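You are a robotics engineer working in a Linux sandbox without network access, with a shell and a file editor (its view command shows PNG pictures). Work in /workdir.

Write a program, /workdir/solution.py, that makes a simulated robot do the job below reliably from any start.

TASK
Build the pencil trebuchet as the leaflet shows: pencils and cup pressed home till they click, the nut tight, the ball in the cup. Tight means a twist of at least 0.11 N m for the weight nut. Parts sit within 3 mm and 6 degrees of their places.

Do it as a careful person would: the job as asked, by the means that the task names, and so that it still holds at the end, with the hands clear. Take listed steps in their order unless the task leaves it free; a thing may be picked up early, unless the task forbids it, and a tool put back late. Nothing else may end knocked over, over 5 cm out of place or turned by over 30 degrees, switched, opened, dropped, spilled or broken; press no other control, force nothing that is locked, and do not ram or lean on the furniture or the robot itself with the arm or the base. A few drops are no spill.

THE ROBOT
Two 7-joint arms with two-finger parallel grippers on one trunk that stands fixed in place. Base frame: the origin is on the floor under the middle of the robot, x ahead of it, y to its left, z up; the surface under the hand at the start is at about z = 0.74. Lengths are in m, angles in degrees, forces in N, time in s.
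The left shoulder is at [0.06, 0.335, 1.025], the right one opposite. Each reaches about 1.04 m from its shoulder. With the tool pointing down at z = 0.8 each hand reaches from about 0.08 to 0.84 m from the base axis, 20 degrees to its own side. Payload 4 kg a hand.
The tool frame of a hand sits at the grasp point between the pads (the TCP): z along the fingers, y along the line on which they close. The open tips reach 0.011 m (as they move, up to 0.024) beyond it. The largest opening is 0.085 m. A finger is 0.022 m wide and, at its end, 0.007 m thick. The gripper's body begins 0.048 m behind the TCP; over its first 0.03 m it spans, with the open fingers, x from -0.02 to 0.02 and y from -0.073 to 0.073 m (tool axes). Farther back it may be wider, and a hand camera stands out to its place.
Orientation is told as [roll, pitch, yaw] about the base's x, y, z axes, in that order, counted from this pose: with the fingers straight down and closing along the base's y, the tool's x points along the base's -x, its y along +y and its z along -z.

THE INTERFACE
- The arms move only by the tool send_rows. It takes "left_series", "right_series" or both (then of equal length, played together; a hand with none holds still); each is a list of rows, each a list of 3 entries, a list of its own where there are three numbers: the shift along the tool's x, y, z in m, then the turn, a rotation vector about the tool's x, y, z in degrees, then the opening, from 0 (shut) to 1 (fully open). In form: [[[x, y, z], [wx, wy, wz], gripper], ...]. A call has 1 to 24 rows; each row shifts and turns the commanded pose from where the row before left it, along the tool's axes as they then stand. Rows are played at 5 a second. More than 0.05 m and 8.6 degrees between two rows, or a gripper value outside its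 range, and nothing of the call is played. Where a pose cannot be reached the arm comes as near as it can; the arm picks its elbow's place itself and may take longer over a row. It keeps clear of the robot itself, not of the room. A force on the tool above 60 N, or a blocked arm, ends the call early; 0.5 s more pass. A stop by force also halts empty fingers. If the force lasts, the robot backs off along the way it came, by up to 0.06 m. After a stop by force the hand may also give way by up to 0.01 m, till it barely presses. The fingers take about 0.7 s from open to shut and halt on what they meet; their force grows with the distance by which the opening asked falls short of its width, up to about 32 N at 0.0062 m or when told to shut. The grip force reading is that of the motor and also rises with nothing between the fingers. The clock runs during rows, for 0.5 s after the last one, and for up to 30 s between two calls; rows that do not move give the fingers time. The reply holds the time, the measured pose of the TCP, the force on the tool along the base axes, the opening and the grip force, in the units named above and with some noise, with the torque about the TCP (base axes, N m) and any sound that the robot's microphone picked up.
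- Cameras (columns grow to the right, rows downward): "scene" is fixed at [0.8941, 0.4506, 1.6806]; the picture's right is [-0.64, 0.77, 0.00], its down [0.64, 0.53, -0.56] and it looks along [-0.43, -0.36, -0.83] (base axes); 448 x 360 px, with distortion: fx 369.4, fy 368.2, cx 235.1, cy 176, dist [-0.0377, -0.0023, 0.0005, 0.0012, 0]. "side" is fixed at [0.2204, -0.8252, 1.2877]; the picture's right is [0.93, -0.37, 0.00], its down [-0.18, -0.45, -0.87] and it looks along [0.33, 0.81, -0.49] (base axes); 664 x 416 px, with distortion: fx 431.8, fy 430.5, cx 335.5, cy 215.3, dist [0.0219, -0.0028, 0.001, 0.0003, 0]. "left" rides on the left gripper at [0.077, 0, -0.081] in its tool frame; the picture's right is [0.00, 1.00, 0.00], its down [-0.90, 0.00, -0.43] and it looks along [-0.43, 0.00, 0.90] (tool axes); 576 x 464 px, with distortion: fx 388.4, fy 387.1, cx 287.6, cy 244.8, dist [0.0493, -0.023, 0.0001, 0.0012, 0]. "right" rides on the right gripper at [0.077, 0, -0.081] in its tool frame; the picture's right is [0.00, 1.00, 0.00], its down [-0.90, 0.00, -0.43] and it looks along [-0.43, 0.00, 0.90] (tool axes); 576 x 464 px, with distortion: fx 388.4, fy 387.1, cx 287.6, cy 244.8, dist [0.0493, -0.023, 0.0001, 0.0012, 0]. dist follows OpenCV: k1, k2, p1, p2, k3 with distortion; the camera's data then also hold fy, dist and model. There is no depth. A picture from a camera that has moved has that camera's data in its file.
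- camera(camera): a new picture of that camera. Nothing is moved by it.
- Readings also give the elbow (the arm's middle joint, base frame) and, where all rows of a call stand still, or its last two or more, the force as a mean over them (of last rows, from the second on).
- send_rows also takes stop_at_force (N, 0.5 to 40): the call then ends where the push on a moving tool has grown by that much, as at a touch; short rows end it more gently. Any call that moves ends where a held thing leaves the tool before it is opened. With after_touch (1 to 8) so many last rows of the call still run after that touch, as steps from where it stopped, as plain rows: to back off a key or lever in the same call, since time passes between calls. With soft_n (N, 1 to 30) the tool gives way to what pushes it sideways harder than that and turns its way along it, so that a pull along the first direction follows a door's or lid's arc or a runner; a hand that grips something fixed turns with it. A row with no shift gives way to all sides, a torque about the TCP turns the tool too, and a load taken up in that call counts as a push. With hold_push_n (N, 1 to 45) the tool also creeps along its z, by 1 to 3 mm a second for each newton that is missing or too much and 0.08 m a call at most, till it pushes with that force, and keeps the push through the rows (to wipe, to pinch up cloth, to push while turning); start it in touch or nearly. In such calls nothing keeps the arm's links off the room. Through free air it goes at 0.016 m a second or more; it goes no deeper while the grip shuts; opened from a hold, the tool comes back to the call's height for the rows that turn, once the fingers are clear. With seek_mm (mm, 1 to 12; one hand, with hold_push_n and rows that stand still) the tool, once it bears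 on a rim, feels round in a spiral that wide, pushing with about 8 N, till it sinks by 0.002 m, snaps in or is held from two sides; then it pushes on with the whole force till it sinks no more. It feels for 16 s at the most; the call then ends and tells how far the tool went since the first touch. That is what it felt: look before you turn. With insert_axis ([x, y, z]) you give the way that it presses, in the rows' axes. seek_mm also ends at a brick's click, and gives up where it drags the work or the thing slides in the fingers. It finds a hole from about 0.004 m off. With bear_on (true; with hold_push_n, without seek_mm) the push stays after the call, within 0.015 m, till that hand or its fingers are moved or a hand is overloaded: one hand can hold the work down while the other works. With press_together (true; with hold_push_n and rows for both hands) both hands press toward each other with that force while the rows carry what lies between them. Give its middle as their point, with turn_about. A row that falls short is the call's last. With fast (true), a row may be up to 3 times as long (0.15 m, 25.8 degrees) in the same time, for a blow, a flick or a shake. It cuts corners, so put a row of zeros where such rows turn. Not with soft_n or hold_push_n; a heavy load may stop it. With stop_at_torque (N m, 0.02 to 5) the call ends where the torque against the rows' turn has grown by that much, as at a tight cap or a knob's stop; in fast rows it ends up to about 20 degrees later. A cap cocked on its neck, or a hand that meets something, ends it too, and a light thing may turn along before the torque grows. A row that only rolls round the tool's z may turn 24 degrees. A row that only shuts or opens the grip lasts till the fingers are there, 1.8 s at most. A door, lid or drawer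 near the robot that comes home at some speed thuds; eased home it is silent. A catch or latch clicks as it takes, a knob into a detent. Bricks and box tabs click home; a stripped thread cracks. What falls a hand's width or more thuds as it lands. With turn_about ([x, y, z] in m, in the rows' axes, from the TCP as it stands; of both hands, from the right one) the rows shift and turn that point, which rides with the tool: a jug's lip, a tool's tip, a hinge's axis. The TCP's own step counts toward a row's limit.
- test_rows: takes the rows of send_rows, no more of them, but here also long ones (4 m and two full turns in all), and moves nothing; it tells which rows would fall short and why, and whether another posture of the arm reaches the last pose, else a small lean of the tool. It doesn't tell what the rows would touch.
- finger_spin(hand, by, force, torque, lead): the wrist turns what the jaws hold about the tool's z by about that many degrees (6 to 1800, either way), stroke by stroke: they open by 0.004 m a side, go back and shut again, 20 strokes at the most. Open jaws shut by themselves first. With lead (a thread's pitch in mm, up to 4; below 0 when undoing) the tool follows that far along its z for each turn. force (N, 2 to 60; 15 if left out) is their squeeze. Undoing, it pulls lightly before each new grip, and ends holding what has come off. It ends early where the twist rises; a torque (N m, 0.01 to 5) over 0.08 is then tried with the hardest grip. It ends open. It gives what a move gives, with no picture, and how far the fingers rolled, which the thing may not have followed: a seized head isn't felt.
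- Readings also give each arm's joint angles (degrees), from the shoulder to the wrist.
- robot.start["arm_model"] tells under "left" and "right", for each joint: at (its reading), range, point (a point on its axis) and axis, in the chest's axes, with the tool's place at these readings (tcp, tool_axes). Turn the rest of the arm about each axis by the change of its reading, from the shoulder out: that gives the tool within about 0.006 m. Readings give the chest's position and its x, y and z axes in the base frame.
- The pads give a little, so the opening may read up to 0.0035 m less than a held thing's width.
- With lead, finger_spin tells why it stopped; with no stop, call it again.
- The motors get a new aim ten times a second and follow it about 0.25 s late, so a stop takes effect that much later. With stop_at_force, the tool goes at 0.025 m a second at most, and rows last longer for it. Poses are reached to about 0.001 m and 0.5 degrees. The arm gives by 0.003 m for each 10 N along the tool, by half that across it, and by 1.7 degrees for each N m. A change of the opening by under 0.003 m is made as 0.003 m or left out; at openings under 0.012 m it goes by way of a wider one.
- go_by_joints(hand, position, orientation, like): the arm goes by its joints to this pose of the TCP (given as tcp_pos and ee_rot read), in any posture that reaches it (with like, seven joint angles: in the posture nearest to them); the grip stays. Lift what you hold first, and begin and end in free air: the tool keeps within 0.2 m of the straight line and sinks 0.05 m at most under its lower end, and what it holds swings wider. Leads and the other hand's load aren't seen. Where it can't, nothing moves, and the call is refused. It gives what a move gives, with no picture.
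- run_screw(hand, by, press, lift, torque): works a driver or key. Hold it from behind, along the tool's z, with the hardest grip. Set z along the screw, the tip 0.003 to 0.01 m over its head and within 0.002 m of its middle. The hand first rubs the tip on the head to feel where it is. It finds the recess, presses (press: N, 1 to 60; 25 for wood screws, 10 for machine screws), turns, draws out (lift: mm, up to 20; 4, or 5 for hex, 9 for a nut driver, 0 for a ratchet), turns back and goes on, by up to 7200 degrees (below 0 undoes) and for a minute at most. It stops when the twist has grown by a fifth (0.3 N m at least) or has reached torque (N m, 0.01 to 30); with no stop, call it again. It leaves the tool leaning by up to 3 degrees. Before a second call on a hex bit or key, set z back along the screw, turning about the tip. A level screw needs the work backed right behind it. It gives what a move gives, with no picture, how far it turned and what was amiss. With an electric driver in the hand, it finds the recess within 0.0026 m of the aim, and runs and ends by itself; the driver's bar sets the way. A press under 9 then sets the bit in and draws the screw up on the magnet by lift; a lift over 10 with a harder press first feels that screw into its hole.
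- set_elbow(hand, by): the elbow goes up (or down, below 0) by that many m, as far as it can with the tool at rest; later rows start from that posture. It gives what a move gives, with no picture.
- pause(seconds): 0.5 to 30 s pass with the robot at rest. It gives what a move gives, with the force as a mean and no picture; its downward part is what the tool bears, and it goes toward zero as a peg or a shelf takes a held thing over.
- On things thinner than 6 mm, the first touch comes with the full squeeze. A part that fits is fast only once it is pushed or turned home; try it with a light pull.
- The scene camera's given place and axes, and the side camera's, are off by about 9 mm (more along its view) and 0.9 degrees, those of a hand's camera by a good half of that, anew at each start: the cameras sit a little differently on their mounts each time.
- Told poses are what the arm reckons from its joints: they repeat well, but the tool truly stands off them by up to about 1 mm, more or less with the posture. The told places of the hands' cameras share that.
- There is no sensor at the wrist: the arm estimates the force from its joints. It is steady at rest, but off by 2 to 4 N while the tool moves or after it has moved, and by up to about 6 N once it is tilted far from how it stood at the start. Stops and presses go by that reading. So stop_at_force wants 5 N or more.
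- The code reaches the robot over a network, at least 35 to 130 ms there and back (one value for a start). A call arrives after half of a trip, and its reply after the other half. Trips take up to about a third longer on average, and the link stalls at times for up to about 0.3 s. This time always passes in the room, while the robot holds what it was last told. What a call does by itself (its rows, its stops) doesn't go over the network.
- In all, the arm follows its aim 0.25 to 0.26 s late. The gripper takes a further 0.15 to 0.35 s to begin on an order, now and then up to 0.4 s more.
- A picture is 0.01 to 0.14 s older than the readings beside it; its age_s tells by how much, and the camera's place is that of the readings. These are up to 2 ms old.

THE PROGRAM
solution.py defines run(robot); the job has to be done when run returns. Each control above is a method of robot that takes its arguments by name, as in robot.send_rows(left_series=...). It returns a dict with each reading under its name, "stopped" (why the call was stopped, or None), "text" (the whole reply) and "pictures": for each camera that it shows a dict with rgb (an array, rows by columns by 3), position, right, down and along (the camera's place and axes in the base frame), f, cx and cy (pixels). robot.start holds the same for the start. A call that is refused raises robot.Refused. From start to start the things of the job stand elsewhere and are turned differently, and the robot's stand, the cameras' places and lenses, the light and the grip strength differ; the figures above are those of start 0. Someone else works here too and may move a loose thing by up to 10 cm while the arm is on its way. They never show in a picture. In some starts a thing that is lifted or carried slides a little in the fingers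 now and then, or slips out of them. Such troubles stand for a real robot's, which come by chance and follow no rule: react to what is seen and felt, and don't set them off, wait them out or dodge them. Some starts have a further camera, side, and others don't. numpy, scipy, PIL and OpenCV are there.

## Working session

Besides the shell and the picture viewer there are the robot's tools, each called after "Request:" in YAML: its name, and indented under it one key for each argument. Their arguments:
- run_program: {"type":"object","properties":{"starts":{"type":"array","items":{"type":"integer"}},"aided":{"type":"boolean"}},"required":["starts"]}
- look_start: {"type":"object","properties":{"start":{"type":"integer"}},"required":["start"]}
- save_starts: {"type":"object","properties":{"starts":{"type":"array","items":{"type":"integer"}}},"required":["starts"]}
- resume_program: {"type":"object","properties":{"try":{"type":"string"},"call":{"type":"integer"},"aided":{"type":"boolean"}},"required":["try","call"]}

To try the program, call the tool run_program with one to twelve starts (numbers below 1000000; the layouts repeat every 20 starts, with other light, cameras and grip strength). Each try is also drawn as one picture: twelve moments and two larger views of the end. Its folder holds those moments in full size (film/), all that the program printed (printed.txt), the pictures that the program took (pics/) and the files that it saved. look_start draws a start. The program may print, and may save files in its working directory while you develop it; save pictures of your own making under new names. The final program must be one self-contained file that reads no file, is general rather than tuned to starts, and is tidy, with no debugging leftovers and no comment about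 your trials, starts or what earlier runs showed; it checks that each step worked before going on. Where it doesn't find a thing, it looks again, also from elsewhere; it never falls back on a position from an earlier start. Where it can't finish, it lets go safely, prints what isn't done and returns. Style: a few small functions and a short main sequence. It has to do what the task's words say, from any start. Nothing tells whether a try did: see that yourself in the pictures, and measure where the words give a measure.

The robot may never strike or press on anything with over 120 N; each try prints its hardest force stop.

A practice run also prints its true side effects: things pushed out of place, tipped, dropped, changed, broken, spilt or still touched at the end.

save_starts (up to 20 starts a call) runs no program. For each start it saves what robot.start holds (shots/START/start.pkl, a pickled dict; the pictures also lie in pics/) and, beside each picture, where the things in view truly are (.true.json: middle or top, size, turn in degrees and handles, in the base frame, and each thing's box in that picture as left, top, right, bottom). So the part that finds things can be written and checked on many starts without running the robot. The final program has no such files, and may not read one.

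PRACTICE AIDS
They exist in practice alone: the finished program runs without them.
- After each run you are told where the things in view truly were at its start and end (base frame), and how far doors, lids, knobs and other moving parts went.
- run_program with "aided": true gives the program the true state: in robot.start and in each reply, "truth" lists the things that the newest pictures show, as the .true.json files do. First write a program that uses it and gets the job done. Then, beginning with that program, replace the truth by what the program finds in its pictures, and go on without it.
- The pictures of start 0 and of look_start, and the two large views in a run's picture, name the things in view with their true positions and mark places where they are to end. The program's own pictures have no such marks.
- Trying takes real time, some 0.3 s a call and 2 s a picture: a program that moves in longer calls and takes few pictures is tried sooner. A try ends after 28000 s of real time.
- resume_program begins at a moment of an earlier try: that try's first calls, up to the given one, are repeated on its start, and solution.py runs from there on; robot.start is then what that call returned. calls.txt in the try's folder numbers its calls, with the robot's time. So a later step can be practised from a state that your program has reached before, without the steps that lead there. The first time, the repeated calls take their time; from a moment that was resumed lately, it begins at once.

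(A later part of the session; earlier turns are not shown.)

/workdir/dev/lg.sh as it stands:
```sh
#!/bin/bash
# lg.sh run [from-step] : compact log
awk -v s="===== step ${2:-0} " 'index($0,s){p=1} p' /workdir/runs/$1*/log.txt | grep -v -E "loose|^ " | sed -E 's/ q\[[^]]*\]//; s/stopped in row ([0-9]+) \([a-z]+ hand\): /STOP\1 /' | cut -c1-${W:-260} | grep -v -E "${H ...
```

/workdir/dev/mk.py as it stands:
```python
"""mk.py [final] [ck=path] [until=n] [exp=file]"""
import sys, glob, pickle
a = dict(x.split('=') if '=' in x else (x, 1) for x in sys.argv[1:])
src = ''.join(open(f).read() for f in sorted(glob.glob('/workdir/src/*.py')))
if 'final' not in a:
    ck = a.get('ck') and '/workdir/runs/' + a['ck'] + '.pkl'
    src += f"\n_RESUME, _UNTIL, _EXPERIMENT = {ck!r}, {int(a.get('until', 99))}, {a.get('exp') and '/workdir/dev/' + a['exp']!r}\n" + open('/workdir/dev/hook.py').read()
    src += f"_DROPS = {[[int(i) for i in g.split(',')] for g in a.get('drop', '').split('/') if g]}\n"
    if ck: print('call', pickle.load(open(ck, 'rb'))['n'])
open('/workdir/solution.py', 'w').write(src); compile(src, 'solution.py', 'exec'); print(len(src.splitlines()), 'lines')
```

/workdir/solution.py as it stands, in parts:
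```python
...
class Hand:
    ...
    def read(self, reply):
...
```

```bash
cd /workdir; cat src/h_job.py
```

```text
# ---------------------------------------------------------------- fitting

def align(cell, view, kinds, part):
    """Moves what is known of the work onto the picture, going by parts of these kinds. Tells whether they were seen."""
    marks = cell.work(*kinds)
    view.covers = [part] + [thing for thing in cell.work() if thing not in marks]
    for reach, least in [(5, 0.35), (12, 0.45)]:
        move, merit = locate(view, marks, [3, 3, 0.3, 0.1, 0.1, 0.7], reach)
        if merit > least:
            for thing in cell.work():
                thing.pose = move @ thing.pose
            return True
    return False


def find_work(cell, hand):
    """Looks for the base round where it stood."""
    base = cell.fixtures['base']
    views = [cell.look_at(hand, base.middle + offset, 460) for offset in (-50 * X, 50 * X)]
    pose, merit = find_fixture(views, base.shape, base.pose, 110)
    move = flat(pose) @ inv(base.pose)
    for thing in cell.work() if merit > 0.3 else []:
        thing.pose = at(z=-move[2, 3]) @ move @ thing.pose
    cell.bumped = False


def place_of(cell, step):
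    return cell.work(step.on)[0].pose @ step.place


def line_up(cell, hand, step):
    """Holds the part just over where it enters, true to the work as this camera sees it. Returns the part's place."""
    turned = inv(place_of(cell, step)) @ at(z=-step.short) @ best_turn(cell, hand, at(z=step.short) @ place_of(cell, step))
    tool = at(z=step.entry + step.hover) @ place_of(cell, step) @ turned @ inv(hand.held)
    hand.travel(tool @ shift(step.aside), cell.room_for(hand))
    view = hand.look()
    check_hold(view, hand)
    if not align(cell, view, step.marks, hand.part):
        find_work(cell, hand)
        raise Trouble(f'the place for the {step.kind} was not to be seen')
    goal = place_of(cell, step) @ turned
    hand.settle(at(z=step.entry + 2.5) @ goal @ inv(hand.held), hand.held[:3, 3])
    return goal


def is_in(cell, hand, step):
    off = (hand.part.pose - place_of(cell, step))[:3, 3]
    return np.linalg.norm(off[:2]) < 5 and off[2] < step.short + step.spare and abs(hand.part.pose[2, 2]) > 0.98


TRIES = [(0, 0), (1, 0), (-1, 0), (0, 1), (0, -1), (2, 0), (-2, 0), (1, 1), (-1, -1), (1, -1), (-1, 1), (3, 0), (-3, 0)]


def set_down(cell, hand, step):
    """Lowers the part onto its seat. Where it stands on the rim it is lifted, and tried a little to each side."""
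    level, start = line_up(cell, hand, step)[2, 3], hand.aim
    across = unit(start[:3, 1] * [1, 1, 0])
    for offset in 1.6 * np.array(TRIES[:13 if step.kind == 'pencil' else 5]) @ [np.cross(across, Z), across]:
        if offset.any():
            hand.send(between(hand.aim, start, 4))
            hand.send(shift(offset + np.outer([5, 5, 2.5, 0], Z)) @ start)
        if step.short:
            lower(hand, level + step.short, 10, 4)
        elif not lower(hand, level + 3, step=2.4 if step.entry < 25 else 3.5):
            lower(hand, level - 2.5, step=1.2)
        if is_in(cell, hand, step):
            return
    raise Trouble(f'the {step.kind} did not go in')


def press(cell, hand, step, force):
    """Pushes the held part down bit by bit till it clicks, stands the whole force or slides in the fingers."""
    home = hand.pose[2, 3] - (hand.part.pose - place_of(cell, step))[2, 3]
    floor = home - 14
    hand_over(cell, hand)
    while not hand.clicked and hand.force[2] < force and hand.pose[2, 3] > floor:
        hand.move(at(z=-1.2) @ hand.aim, 1.2)
        floor = max(floor, hand.pose[2, 3] - 6) if hand.force[2] > 9 else floor
    if not (hand.clicked or hand.force[2] >= force and hand.pose[2, 3] < home + 1):
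        raise Trouble(f'the {step.kind} did not click')


def press_pencil(cell, hand, step):
    if is_in(cell, hand, step):
        hand.move(flat(hand.part.pose) @ inv(hand.held), 2)
    else:
        set_down(cell, hand, step)
    press(cell, hand, step, 34)


def screw_on(cell, hand, step):
    """Sets the nut on its thread and turns it till it has stood the twist twice. The hand drifts as it spins, so each
    round begins on the stud's axis."""
    if not is_in(cell, hand, step):
        set_down(cell, hand, step)
    hand_over(cell, hand)
    hand.set_opening(38.0)
    spot, tight = place_of(cell, step)[:3, 3] + (4.5 + tip(26)) * Z, 0
    for _ in range(10):
        hand.settle(shift(spot) @ flat(at(*-hand.pose[:3, 3]) @ hand.pose @ DOWN) @ DOWN)
        reply = hand.read(hand.robot.finger_spin(hand=hand.name, by=540, force=15, torque=0.15, lead=0.8))
        hand.aim, tight = hand.pose, (tight + 1) * ('torque asked' in reply['text'])
        if tight == 2:
            return
        if hand.width < 20:
            break
    raise Trouble('the nut did not get tight')


def hold_down(cell, hand):
    """Bears on the weights, so that the throwing arm stays on its prop while the cup is pressed on.
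    The fingers close on the nut above them, which keeps their tips steady under the load."""
    heights, nut, width = cell.room_for(hand), cell.work('nut')[0], HOLDS['nut'][0][1]
    above = combine(at(z=22 + tip(width)), ROUND, DOWN)
    stance = above[stance_cost(hand, nut.pose @ above, width, heights).argmin()] @ at(z=19)
    stand_before(cell, hand, nut.pose @ stance, width)
    sight(cell, hand.look(), nut)
    hand.opening, hand.busy = width + 2 * ROOM, True
    reach_in(hand, nut.pose @ stance)
    close_on(hand, 'nut', width)
    for _ in range(4):
        hand.move(at(z=0.3 * (hand.force[2] - 28)) @ hand.aim, 1.2)
    if hand.force[2] < 12:
        raise Trouble('the weights were not felt')


def press_cup(cell, hand, step):
    """Presses without a stop at touch, as that would make the other hand give way too."""
    helper, loose = cell.other(hand), not is_in(cell, hand, step)
    if loose:
        line_up(cell, hand, step)
    hold_down(cell, helper)
    if loose:
        hand.move(at(z=line_up(cell, hand, step)[2, 3] + 2.5 - hand.part.pose[2, 3]) @ hand.aim, 1.2)
    press(cell, hand, step, 16)
    let_go(cell, hand)
    helper.move(helper.pose, 3)
    let_go(cell, helper)


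def centre_arm(cell):
    """The axle has some play between the blocks. Where the throwing arm has slid aside, the closing fingers bring it back,
    and ease it off the prop for a moment so that it stays there."""
    arm = cell.work('arm')[0]
    ways = ways_to_take(cell.hands, arm, grasps(HOLDS['arm'], (0, -15, 15)), cell.heights(arm))
    for _, hand, grasp, width in ways[:1] * 3:
        stand_before(cell, hand, arm.pose @ grasp, width)
        view = hand.look()
        align(cell, view, ['block'], arm)
        view.covers, arm.pose = cell.work('block', 'weight', 'nut'), cell.fixtures['base'].pose @ PIVOT
        move, merit = locate(view, [arm], [1, 2, 0.3, 0.1, 0.1, 1], 4, arm.pose)
        if merit < 0.35 or abs((inv(arm.pose) @ move @ arm.pose @ np.array([STUD, PEG]))[:, 1, 3]).max() < 1.1:
            return
        hand.opening, hand.busy = width + 2 * ROOM, True
        reach_in(hand, arm.pose @ grasp)
        hand.squeeze(0)
        hand.send(shift(np.outer([1.5, 3, 3, 3, 1.5, 0], Z)) @ hand.aim)
        let_go(cell, hand)


# Heights over a part's place: where it enters, how far up it may stop and yet be in, and from where it slides down by itself.
Step = namedtuple('Step', 'kind on place entry spare seat marks short hover aside', defaults=(0, 22, 0 * X))
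TOP, PIVOT = 159.5, at(z=170.6)

STEPS = [
    *(Step('pencil', 'base', shift(hole) @ at(z=TOP - 175), 15.5, 8, press_pencil, ['base'], hover=8, aside=14 * Y) for hole in HOLES),
    *(Step('grip', 'base', shift(hole) @ at(z=17), TOP, 40, set_down, ['pencil'], short=72) for hole in HOLES),
    *(Step('brace', 'base', at(x, 0, 39.5) @ turn(Z, 90), TOP - 34, 30, set_down, ['pencil'], short=30) for x in (24, -24)),
    *(Step('block', 'base', at(0, y, TOP - 18.3), 18.3, 7, set_down, ['pencil']) for y in (42, -42)),
    Step('prop', 'base', SOCKET @ at(z=-7), 7, 3.5, set_down, ['base']),
    Step('arm', 'base', PIVOT, 12, 3.5, set_down, ['block']),
    *(Step('weight', 'arm', STUD @ at(z=13.8 + 9 * i), 44.6 - 9 * i, 12, set_down, ['arm']) for i in range(3)),
    Step('nut', 'arm', STUD @ at(z=36.3), 17.6, 13, screw_on, ['arm']),
    Step('cup', 'arm', PEG @ at(z=2.6), 5.1, 2.5, press_cup, ['arm'], aside=-28 * X),
    Step('ball', 'cup', at(z=20), 12, 3.5, set_down, ['cup'], short=12, aside=-28 * X)]


# ---------------------------------------------------------------- the job

def stuck_at_place(cell, step):
    """Looks for a part at or right over its place, and lists it. A pencil or cup that has not clicked may lean."""
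    goal, shape = place_of(cell, step), SHAPES[step.kind]
    views = views_of(cell, Thing(step.kind, goal))
    lifts = [1] if step.kind == 'pencil' else np.arange(0, step.entry + 7, 3)
    poses = combine(shift(np.outer(lifts, Z)), goal, turn({'pencil': grid(8, 8, 1), 'cup': grid(40, 40, 8)}.get(step.kind, 0 * Z)))
    poses = sorted(poses, key=lambda T: -sum(view.scan(1.5, shape, T, 0 * Z[None])[0] for view in views))[:12]
    pose, merit = max((refine(views, shape, T, [1.5, 1.5, 1.2, 2, 2, 2], (5, 3, 2, 2)) for T in poses), key=lambda found: found[1])
    part = Thing(step.kind, pose)
    if merit > 0.45 and pose[2, 3] > goal[2, 3] - 2 and is_new(cell, part):
        cell.loose.append(part)
    return part in cell.loose


def find_again(cell, step):
    """Looks for the part whose pose is in doubt: over its place, where it came from, and then on the table."""
    part = cell.lost
    near_place, near_origin = (np.linalg.norm((pose - part.pose)[:2, 3]) < 60 for pose in (place_of(cell, step), part.origin))
    if not (near_place and stuck_at_place(cell, step) or near_origin and examine(cell, Thing(part.kind, part.origin))):
        search(cell, part.kind, part.middle)
    cell.lost = None


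def fetch(cell, step):
    """Takes a part for the step, in a grasp in which it can be fitted, and returns the hand that holds it.
    One that has fallen onto the base comes first, before it is fenced in."""
    goal = at(z=step.short) @ place_of(cell, step)
    hands = [cell.nearest(goal[:3, 3])] if step.kind == 'cup' else cell.hands
    choices = grasps(HOLDS[step.kind], {'pencil': ANY_TILT, 'cup': (0, -15, 15)}.get(step.kind, SOME_TILT))
    for _ in range(12):
        if not any(part.kind == step.kind for part in cell.loose):
            search(cell, step.kind, goal[:3, 3])
        maps = [(part, cell.heights(part)) for part in cell.loose if part.kind == step.kind]
        options = [(plan(part, ways_to_take(hands, part, choices, heights), [goal], heights), part) for part, heights in maps]
        (cost, hand, grasp, width, _), part = min(options, key=lambda option: option[0][0] - 2 * option[1].sure - 99 * cell.on_base(option[1]))
        if not part.sure:
            cell.lose(part)
            find_again(cell, step)
        elif cost < NO:
            pick(cell, hand, part, grasp, width)
            hand.ready = True
            return hand
        else:
            set_aside(cell, part, hands)
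    raise InVain(f'the {step.kind} cannot be taken')


def sits(pose, place):
    off = (pose - place)[:3, 3]
    return np.linalg.norm(off[:2]) < 4.5 and abs(off[2]) < 2.5


def confirm(cell, hand, step):
    """Checks by eye that the part which was let go sits in its place."""
    view, part = hand.look(), Thing(step.kind, place_of(cell, step))
    align(cell, view, step.marks, part)
    view.covers, part.pose = cell.work(), place_of(cell, step)
    move, merit = locate(view, [part], [1, 1, 1, 0.3, 0.3, 0.7], 3)
    if merit < 0.35 or not sits(move @ part.pose, part.pose):
        raise Trouble(f'the {part.kind} is not in its place')
    part.pose = move @ part.pose if part.kind == 'arm' else part.pose
    cell.built, cell.lost = cell.built + [part], None


def put_back(cell):
    """Returns a part that is held in no fit way to where it came from, or else to a free place."""
    for hand in cell.hands:
        if hand.part and not hand.ready:
            origin = hand.part.origin
            goals = np.concatenate([[origin], *free_places(cell, hand.part, ROUND @ shift(-origin[:3, 3]) @ origin, [hand])])
            cost = stance_cost(hand, at(z=6) @ goals @ inv(hand.held), hand.width, cell.room_for(hand))
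            put_down(cell, hand, goals[np.argmin(cost + 9 * (np.arange(len(goals)) > 0))])


def fit_part(step, cell):
    put_back(cell)
    if cell.bumped and not any(hand.part for hand in cell.hands):
        find_work(cell, cell.left)
    if cell.lost:
        find_again(cell, step)
    fast = step.seat is set_down or any(hand.clicked for hand in cell.hands)
    for part in cell.loose:
        if part.kind == step.kind and fast and sits(part.pose, place_of(cell, step)):
            cell.loose.remove(part)
            return cell.built.append(Thing(part.kind, place_of(cell, step)))
    hand = next((hand for hand in cell.hands if hand.part), None) or fetch(cell, step)
    step.seat(cell, hand, step)
    if hand.part or hand.busy:
        let_go(cell, hand)
    confirm(cell, hand, step)


def clear_hands(cell):
    """Puts down whatever is still held and parks both hands."""
    for hand in cell.hands:
        hand.ready = False
    put_back(cell)
    for hand in cell.hands:
        cell.park(hand)


def back_off(cell):
    """Gets both hands clear of the work. A part that is still held stays in the hand."""
    for hand in sorted(cell.hands, key=lambda hand: not hand.part):
        with suppress(Trouble, hand.robot.Refused):
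            if hand.part:
                hand.squeeze(hand.opening)
            if hand.part and hand.grip >= 0.5:
                hand.move(at(z=12) @ hand.aim, 3, stop_at_force=15)
            elif hand.part or hand.busy:
                let_go(cell, hand)


def insist(cell, name, task):
    """Tries till the task is done, and tells whether it is. After every third try a held part is taken anew."""
    tries = 0
    for hand in cell.hands:
        hand.shunned, hand.clicked = [], False
    while tries < 12:
        try:
            task(cell)
            return True
        except Exception as trouble:
            tries += getattr(trouble, 'tries', 1)
            cell.bumped |= isinstance(trouble, Bump)
            print(f'While trying to {name}: {trouble}.')
            back_off(cell)
            for hand in cell.hands:
                hand.ready &= tries % 3 > 0
    return False


JOB = [('find the parts', survey), *((f'fit the {step.kind}', partial(fit_part, step)) for step in STEPS), ('centre the arm', centre_arm)]


def run(robot):
    cv2.setNumThreads(1)
    cell, todo = Cell(robot), list(JOB)
    while todo and insist(cell, *todo[0]):
        todo.pop(0)
    if not insist(cell, 'clear the hands', clear_hands):
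        todo.append(('clear the hands', clear_hands))
    print('Not done: ' + ', '.join(name for name, _ in todo) + '.' if todo else 'The trebuchet is built.')
```

```bash
cd /workdir/runs; ls | grep 065; ls 065_start70412*; cat 065_start70412*/printed.txt | tail -20; cd ../dev; cat audit.sh; cat audit.py | head -60
```

```text
065_start70003
065_start70108
065_start70209
065_start70311
065_start70412
065_start70516
065_start70618
065_start70719
065_start70801
065_start70913
065_start71015
065_start71107
calls.txt
ck00.pkl
ck01.pkl
ck02.pkl
ck03.pkl
ck04.pkl
ck05.pkl
ck06.pkl
ck07.pkl
ck08.pkl
ck09.pkl
ck10.pkl
ck11.pkl
ck12.pkl
ck13.pkl
ck14.pkl
ck15.pkl
ck16.pkl
ck17.pkl
ck18.pkl
ck19.pkl
ck20.pkl
ck21.pkl
film
film.png
log.txt
o0121_l.jpg
o0130_l.jpg
o0148_l.jpg
o0152_l.jpg
o0161_l.jpg
o0180_l.jpg
o0184_l.jpg
o0195_l.jpg
o0214_l.jpg
o0218_l.jpg
o0228_l.jpg
o0245_l.jpg
o0264_l.jpg
o0275_l.jpg
o0283_l.jpg
o0301_l.jpg
o0311_l.jpg
o0321_l.jpg
o0339_l.jpg
o0355_l.jpg
o0364_l.jpg
o0384_l.jpg
o0394_l.jpg
o0404_l.jpg
o0410_l.jpg
o0421_l.jpg
o0432_l.jpg
o0436_l.jpg
o0447_l.jpg
o0458_l.jpg
o0480_r.jpg
o0489_r.jpg
o0499_r.jpg
o0518_l.jpg
o0530_l.jpg
o0541_l.jpg
o0547_r.jpg
o0559_r.jpg
o0570_r.jpg
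o0574_r.jpg
o0583_r.jpg
o0594_r.jpg
o0614_r.jpg
o0624_r.jpg
o0635_r.jpg
o0655_r.jpg
o0664_r.jpg
o0675_r.jpg
o0697_r.jpg
o0709_r.jpg
o0720_r.jpg
o0746_r.jpg
o0757_r.jpg
o0791_r.jpg
o0811_r.jpg
o0872_l.jpg
o0883_l.jpg
o0892_r.jpg
o0907_l.jpg
o0927_l.jpg
o0952_r.jpg
o0965_r.jpg
o0973_r.jpg
o0977_r.jpg
o0991_r.jpg
pics
printed.txt
solution.py
v0008_l.pkl
v0008_l.png
v0012_l.pkl
v0012_l.png
v0016_l.pkl
v0016_l.png
v0020_l.pkl
v0020_l.png
v0024_l.pkl
v0024_l.png
v0028_l.pkl
v0028_l.png
v0032_l.pkl
v0032_l.png
v0038_r.pkl
v0038_r.png
v0042_r.pkl
v0042_r.png
v0046_r.pkl
v0046_r.png
v0050_r.pkl
v0050_r.png
v0054_r.pkl
v0054_r.png
v0058_r.pkl
v0058_r.png
v0063_r.pkl
v0063_r.png
v0068_r.pkl
v0068_r.png
v0073_r.pkl
v0073_r.png
v0077_r.pkl
v0077_r.png
v0082_r.pkl
v0082_r.png
v0087_r.pkl
v0087_r.png
v0093_l.pkl
v0093_l.png
v0097_l.pkl
v0097_l.png
v0102_l.pkl
v0102_l.png
v0107_l.pkl
v0107_l.png
v0112_l.pkl
v0112_l.png
v0117_l.pkl
v0117_l.png
v0121_l.pkl
v0121_l.png
v0130_l.pkl
v0130_l.png
v0148_l.pkl
v0148_l.png
v0152_l.pkl
v0152_l.png
v0161_l.pkl
v0161_l.png
v0180_l.pkl
v0180_l.png
v0184_l.pkl
v0184_l.png
v0195_l.pkl
v0195_l.png
v0214_l.pkl
v0214_l.png
v0218_l.pkl
v0218_l.png
v0228_l.pkl
v0228_l.png
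v0245_l.pkl
v0245_l.png
v0250_l.pkl
v0250_l.png
v0254_l.pkl
v0254_l.png
v0260_l.pkl
v0260_l.png
v0264_l.pkl
v0264_l.png
v0275_l.pkl
v0275_l.png
v0283_l.pkl
v0283_l.png
v0288_l.pkl
v0288_l.png
v0292_l.pkl
v0292_l.png
v0296_l.pkl
v0296_l.png
v0301_l.pkl
v0301_l.png
v0311_l.pkl
v0311_l.png
v0321_l.pkl
v0321_l.png
v0326_l.pkl
v0326_l.png
v0330_l.pkl
v0330_l.png
v0335_l.pkl
v0335_l.png
v0339_l.pkl
v0339_l.png
v0355_l.pkl
v0355_l.png
v0364_l.pkl
v0364_l.png
v0369_l.pkl
v0369_l.png
v0373_l.pkl
v0373_l.png
v0378_l.pkl
v0378_l.png
v0384_l.pkl
v0384_l.png
v0394_l.pkl
v0394_l.png
v0404_l.pkl
v0404_l.png
v0410_l.pkl
v0410_l.png
v0421_l.pkl
v0421_l.png
v0432_l.pkl
v0432_l.png
v0436_l.pkl
v0436_l.png
v0447_l.pkl
v0447_l.png
v0458_l.pkl
v0458_l.png
v0463_l.pkl
v0463_l.png
v0467_l.pkl
v0467_l.png
v0473_l.pkl
v0473_l.png
v0480_r.pkl
v0480_r.png
v0489_r.pkl
v0489_r.png
v0499_r.pkl
v0499_r.png
v0505_l.pkl
v0505_l.png
v0510_l.pkl
v0510_l.png
v0514_l.pkl
v0514_l.png
v0518_l.pkl
v0518_l.png
v0530_l.pkl
v0530_l.png
v0541_l.pkl
v0541_l.png
v0547_r.pkl
v0547_r.png
v0559_r.pkl
v0559_r.png
v0570_r.pkl
v0570_r.png
v0574_r.pkl
v0574_r.png
v0583_r.pkl
v0583_r.png
v0594_r.pkl
v0594_r.png
v0600_r.pkl
v0600_r.png
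v0604_r.pkl
v0604_r.png
v0609_r.pkl
v0609_r.png
v0614_r.pkl
v0614_r.png
v0624_r.pkl
v0624_r.png
v0635_r.pkl
v0635_r.png
v0640_r.pkl
v0640_r.png
v0644_r.pkl
v0644_r.png
v0649_r.pkl
v0649_r.png
v0655_r.pkl
v0655_r.png
v0664_r.pkl
v0664_r.png
v0675_r.pkl
v0675_r.png
v0681_r.pkl
v0681_r.png
v0685_r.pkl
v0685_r.png
v0691_r.pkl
v0691_r.png
v0697_r.pkl
v0697_r.png
v0709_r.pkl
v0709_r.png
v0720_r.pkl
v0720_r.png
v0727_l.pkl
v0727_l.png
v0732_l.pkl
v0732_l.png
v0738_l.pkl
v0738_l.png
v0746_r.pkl
v0746_r.png
v0757_r.pkl
v0757_r.png
v0791_r.pkl
v0791_r.png
v0797_r.pkl
v0797_r.png
v0801_r.pkl
v0801_r.png
v0806_r.pkl
v0806_r.png
v0811_r.pkl
v0811_r.png
v0833_l.pkl
v0833_l.png
v0837_l.pkl
v0837_l.png
v0843_l.pkl
v0843_l.png
v0847_l.pkl
v0847_l.png
v0854_r.pkl
v0854_r.png
v0858_r.pkl
v0858_r.png
v0863_r.pkl
v0863_r.png
v0872_l.pkl
v0872_l.png
v0883_l.pkl
v0883_l.png
v0892_r.pkl
v0892_r.png
v0907_l.pkl
v0907_l.png
v0927_l.pkl
v0927_l.png
v0936_r.pkl
v0936_r.png
v0942_r.pkl
v0942_r.png
v0948_r.pkl
v0948_r.png
v0952_r.pkl
v0952_r.png
v0965_r.pkl
v0965_r.png
v0973_r.pkl
v0973_r.png
v0977_r.pkl
v0977_r.png
v0991_r.pkl
v0991_r.png
The trebuchet is built.
step 21 calls 993 t 1713.0 cpu 144
#!/bin/bash
for d in /workdir/runs/$1*; do awk -v n=$(basename $d) '/===== step/{s=$4} /snap|click/&&!/TROUBLE/{c=c" "s} /leant/{l++} /torque asked/{t++} END{print n, "clicks" c, "| leant", l+0, "| torque", t+0}' $d/log.txt; done
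def audit(cell):
    base = cell.fixtures['base']; hand = cell.right; V = []
    for d in (-70, 0, 60):
        for k in (0, 1):
            V.append(cell.look_at(hand, apply(base.pose, np.array([d, 0, 120.])), 300, lambda poses, slant, roll: abs(slant - 35) / 10 + abs(roll - (100 if k else -80) - d) / 40))
    def fitted(t, sp):
        for v in V: v.covers = [o for o in cell.work() if o is not t]
        return refine(V, t.shape, t.pose, sp, (6, 4, 3, 2, 2))
    B, m = fitted(base, [3, 3, 2, .3, .3, 2]); out = [f'base {m:.2f}']
    for t in cell.built:
        if t.kind in ('block', 'arm', 'nut', 'cup'):
            T, m = fitted(t, [3, 3, 2, 1, 1, 2]); R = inv(B) @ T
            out.append(f'{t.kind} {R[:3, 3]}' + (f' yaw {np.degrees(np.arctan2(R[1, 0], R[0, 0])):.1f}' if t.kind == 'arm' else '') + f' {m:.2f}')
    print(' | '.join(out))
```

```bash
cd /workdir/dev; python3 mk.py final; wc -l ../solution.py; cp ../solution.py final_066.py; grep -n -i -E "open\(|pickle|log|debug|truth" ../solution.py | head; python3 -c "
import ast;ast.parse(open('/workdir/solution.py').read());print('ok')"
```

```text
1587 lines
1587 ../solution.py
438:    around = cv2.morphologyEx(grey, cv2.MORPH_CLOSE, np.ones((31, 31), np.uint8))
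548:    mask = cv2.morphologyEx(mask, cv2.MORPH_OPEN, np.ones((3, 3), np.uint8))
ok
```

```bash
cd /workdir/dev; ./lg.sh 065_start70412 12 | grep -E "=====|locate|TROUBLE" | cut -c1-200 | head -70; grep -n -i -E "fixture|base" ../runs/065_start70412/log.txt | head -20 | cut -c1-220
```

```text
[541] ===== step 12 fit the prop cpu 100
[547] locate 0547_r prop 1 merit 0.63 at [614.3 -423.4 834.6] d [-0.4 -0.2 0. ] rot [0. -0. 0.1] 
[559] locate 0559_r base 1 merit 0.87 at [500.8 -64.6 752.1] d [-0.9 0.6 0. ] rot [-0. -0. 0.] 
[570] locate 0570_r base 1 merit 0.85 at [500.9 -64.5 752.1] d [0.1 0.1 0. ] rot [-0. -0. 0.] 
[570] locate 0570_r prop 1 merit 0.53 at [507.9 -134.9 840.8] d [0.6 -0.6 0.1] rot [-0. -0.1 0. ] 
[570] ===== step 13 fit the arm cpu 102
[574] locate 0574_r arm 1 merit 0.78 at [504.6 -290. 790.3] d [-0.1 -0.1 0.1] rot [0. 0. -0.] 
[583] locate 0583_r block 2 merit 0.74 at [501. -65.1 922.9] d [0.2 -0.5 0.2] rot [-0. -0. 0.4] 
[594] locate 0594_r block 2 merit 0.82 at [501. -65. 923.] d [0.1 0. 0.1] rot [-0. 0. 0.] 
[594] locate 0594_r arm 1 merit 0.80 at [497.8 -31.4 956.3] d [0.2 0. -0.3] rot [0.1 0.1 0.6] 
[594] ===== step 14 fit the weight cpu 105
[614] locate 0614_r weight 1 merit 0.84 at [654.2 -299.3 753.5] d [-0.1 0.1 0. ] rot [0. 0. -0.1] 
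[624] locate 0624_r arm 1 merit 0.81 at [497.4 -31.6 956.3] d [-0.3 -0.2 0. ] rot [0. -0. 0.1] 
[635] locate 0635_r arm 1 merit 0.67 at [498.6 -31.1 956.3] d [1.2 0.5 0. ] rot [0. 0. -0.4] 
[635] locate 0635_r weight 1 merit 0.75 at [510.3 -135.2 946.7] d [0.7 -0.9 0.2] rot [-0. 0. -0.] 
[635] ===== step 15 fit the weight cpu 109
[655] locate 0655_r weight 1 merit 0.68 at [627.5 -237.1 751.1] d [0.3 0. 0.1] rot [0. 0. -0.3] 
[664] locate 0664_r arm 1 merit 0.66 at [498.6 -31.8 956.3] d [-0. -0.7 0. ] rot [0. 0. -0.2] 
[675] locate 0675_r arm 1 merit 0.69 at [499.1 -32. 956.2] d [0.4 -0.3 -0.1] rot [-0. -0. -0.] 
[675] locate 0675_r weight 1 merit 0.71 at [510. -136.4 955.8] d [0.4 -1.1 0.4] rot [0. 0. 0.] 
[675] ===== step 16 fit the weight cpu 112
[697] locate 0697_r weight 1 merit 0.78 at [346.7 -106.4 744.6] d [0.2 0. 0. ] rot [0. 0. 0.1] 
[709] locate 0709_r arm 1 merit 0.66 at [498.8 -31.6 956.2] d [-0.3 0.4 0. ] rot [-0. 0. 0.1] 
[720] locate 0720_r arm 1 merit 0.69 at [499.7 -31.1 956.3] d [0.9 0.5 0.1] rot [0. 0. -0.4] 
[720] locate 0720_r weight 1 merit 0.71 at [510.4 -134.6 964.5] d [0.6 -0.2 0.1] rot [0. 0. 0.] 
[720] ===== step 17 fit the nut cpu 116
[746] locate 0746_r nut 1 merit 0.79 at [642.4 -31.7 746.9] d [0.1 -0.1 0. ] rot [0. 0. 0.1] 
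[757] locate 0757_r arm 1 merit 0.66 at [499.4 -31.3 956.3] d [-0.3 -0.2 0. ] rot [0. -0. 0.2] 
[791] locate 0791_r arm 1 merit 0.71 at [498.1 -31.4 956.3] d [-1.3 -0.1 0. ] rot [0. 0. 0.5] 
[791] locate 0791_r nut 1 merit 0.64 at [509.4 -134.5 976. ] d [0.1 0.1 0.2] rot [0. 0. 0.] 
[791] ===== step 18 fit the cup cpu 126
[811] locate 0811_r cup 1 merit 0.87 at [730.3 -382.6 750.1] d [0.2 0.1 0. ] rot [0. 0. 0.1] 
[872] locate 0872_l cup 1 merit 0.88 at [376.6 -65.9 750.1] d [0. 0. 0.] rot [0. -0. 0.2] 
[883] locate 0883_l arm 1 merit 0.78 at [497.9 -31.4 956.3] d [-0.2 -0. -0. ] rot [0. -0. -0.] 
[892] locate 0892_r nut 1 merit 0.65 at [509.1 -134.3 975.8] d [0. 0.4 0. ] rot [-0. -0. -0.] 
[907] locate 0907_l arm 1 merit 0.75 at [498.7 -31.3 956.3] d [0.9 0.2 -0. ] rot [-0. -0. 0.9] 
[927] locate 0927_l arm 1 merit 0.90 at [499.2 -31.8 956.3] d [0.4 -0.6 -0. ] rot [0. -0. -0.4] 
[927] locate 0927_l cup 1 merit 0.88 at [485.9 83.2 945.9] d [0.1 0.6 0.2] rot [0. 0. 0.] 
[927] ===== step 19 fit the ball cpu 139
[952] locate 0952_r ball 1 merit 0.79 at [320. -463.2 750.9] d [-0.3 0.5 0. ] rot [0. 0. 0.1] 
[965] locate 0965_r cup 1 merit 0.86 at [485.5 83.3 945.7] d [-0.3 0.7 0. ] rot [0. 0. 0.] 
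[973] locate 0973_r cup 1 merit 0.70 at [485.7 83.3 945.7] d [0.2 -0.1 0. ] rot [0. -0. 0.] 
[973] locate 0973_r ball 1 merit 0.64 at [485.4 83.9 955.7] d [-0.3 0.6 0. ] rot [0. -0. 0.] 
[973] ===== step 20 centre the arm cpu 143
[977] locate 0977_r block 2 merit 0.73 at [501.3 -64.9 923.3] d [-1.3 -0.1 0.2] rot [0. 0. 0.] 
[977] locate 0977_r arm 1 merit 0.64 at [499. -30.9 956.8] d [1.4 0.3 -0.1] rot [0. 0. 0.5] 
[991] locate 0991_r block 2 merit 0.74 at [501. -65. 923.3] d [-0.3 -0.1 0. ] rot [0. 0. -0.1] 
[991] locate 0991_r arm 1 merit 0.63 at [497.7 -31.2 956.8] d [0.3 0.1 -0.2] rot [0. 0. 0.4] 
[991] ===== step 21 clear the hands cpu 144
43:[117] loose base [501. -65.1 752. ] t0; left tray [499.8 198.2 757.6] t0; right tray [506.8 -350. 752.1] t0; leaflet [829.6 -105.4 873.3] t0; pencil [614.8 120.2 837.6] t0; pencil [614.8 172.2 837.6] t0; pencil [614.8
53:[130] locate 0130_l base 1 merit 0.90 at [501.4 -65.1 751.9] d [0.4 -0. -0.1] rot [-0. -0. 0.1] 
70:[148] locate 0148_l base 1 merit 0.87 at [501.4 -65. 751.7] d [-0. 0.1 -0.2] rot [-0. -0. -0.1] 
82:[161] locate 0161_l base 1 merit 0.88 at [501. -64.7 751.7] d [-0.3 0.3 -0. ] rot [0. 0. 0.] 
100:[180] locate 0180_l base 1 merit 0.87 at [501. -64.9 751.6] d [-0.1 -0.2 -0.1] rot [0. 0. -0.] 
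114:[195] locate 0195_l base 1 merit 0.86 at [501.3 -65.2 751.6] d [0.3 -0.3 -0.1] rot [0. 0. -0.] 
132:[214] locate 0214_l base 1 merit 0.86 at [501.3 -65. 751.6] d [0. 0.1 -0. ] rot [0. 0. -0.] 
145:[228] locate 0228_l base 1 merit 0.84 at [501.2 -65.2 751.4] d [-0.1 -0.2 -0.1] rot [-0. 0. -0.] 
161:[245] locate 0245_l base 1 merit 0.83 at [501.2 -64.9 751.5] d [0. 0.3 0. ] rot [0. 0. 0.] 
409:[559] locate 0559_r base 1 merit 0.87 at [500.8 -64.6 752.1] d [-0.9 0.6 0. ] rot [-0. -0. 0.] 
419:[570] locate 0570_r base 1 merit 0.85 at [500.9 -64.5 752.1] d [0.1 0.1 0. ] rot [-0. -0. 0.] 
```

View /workdir/runs/065_start70412/o0991_r.jpg

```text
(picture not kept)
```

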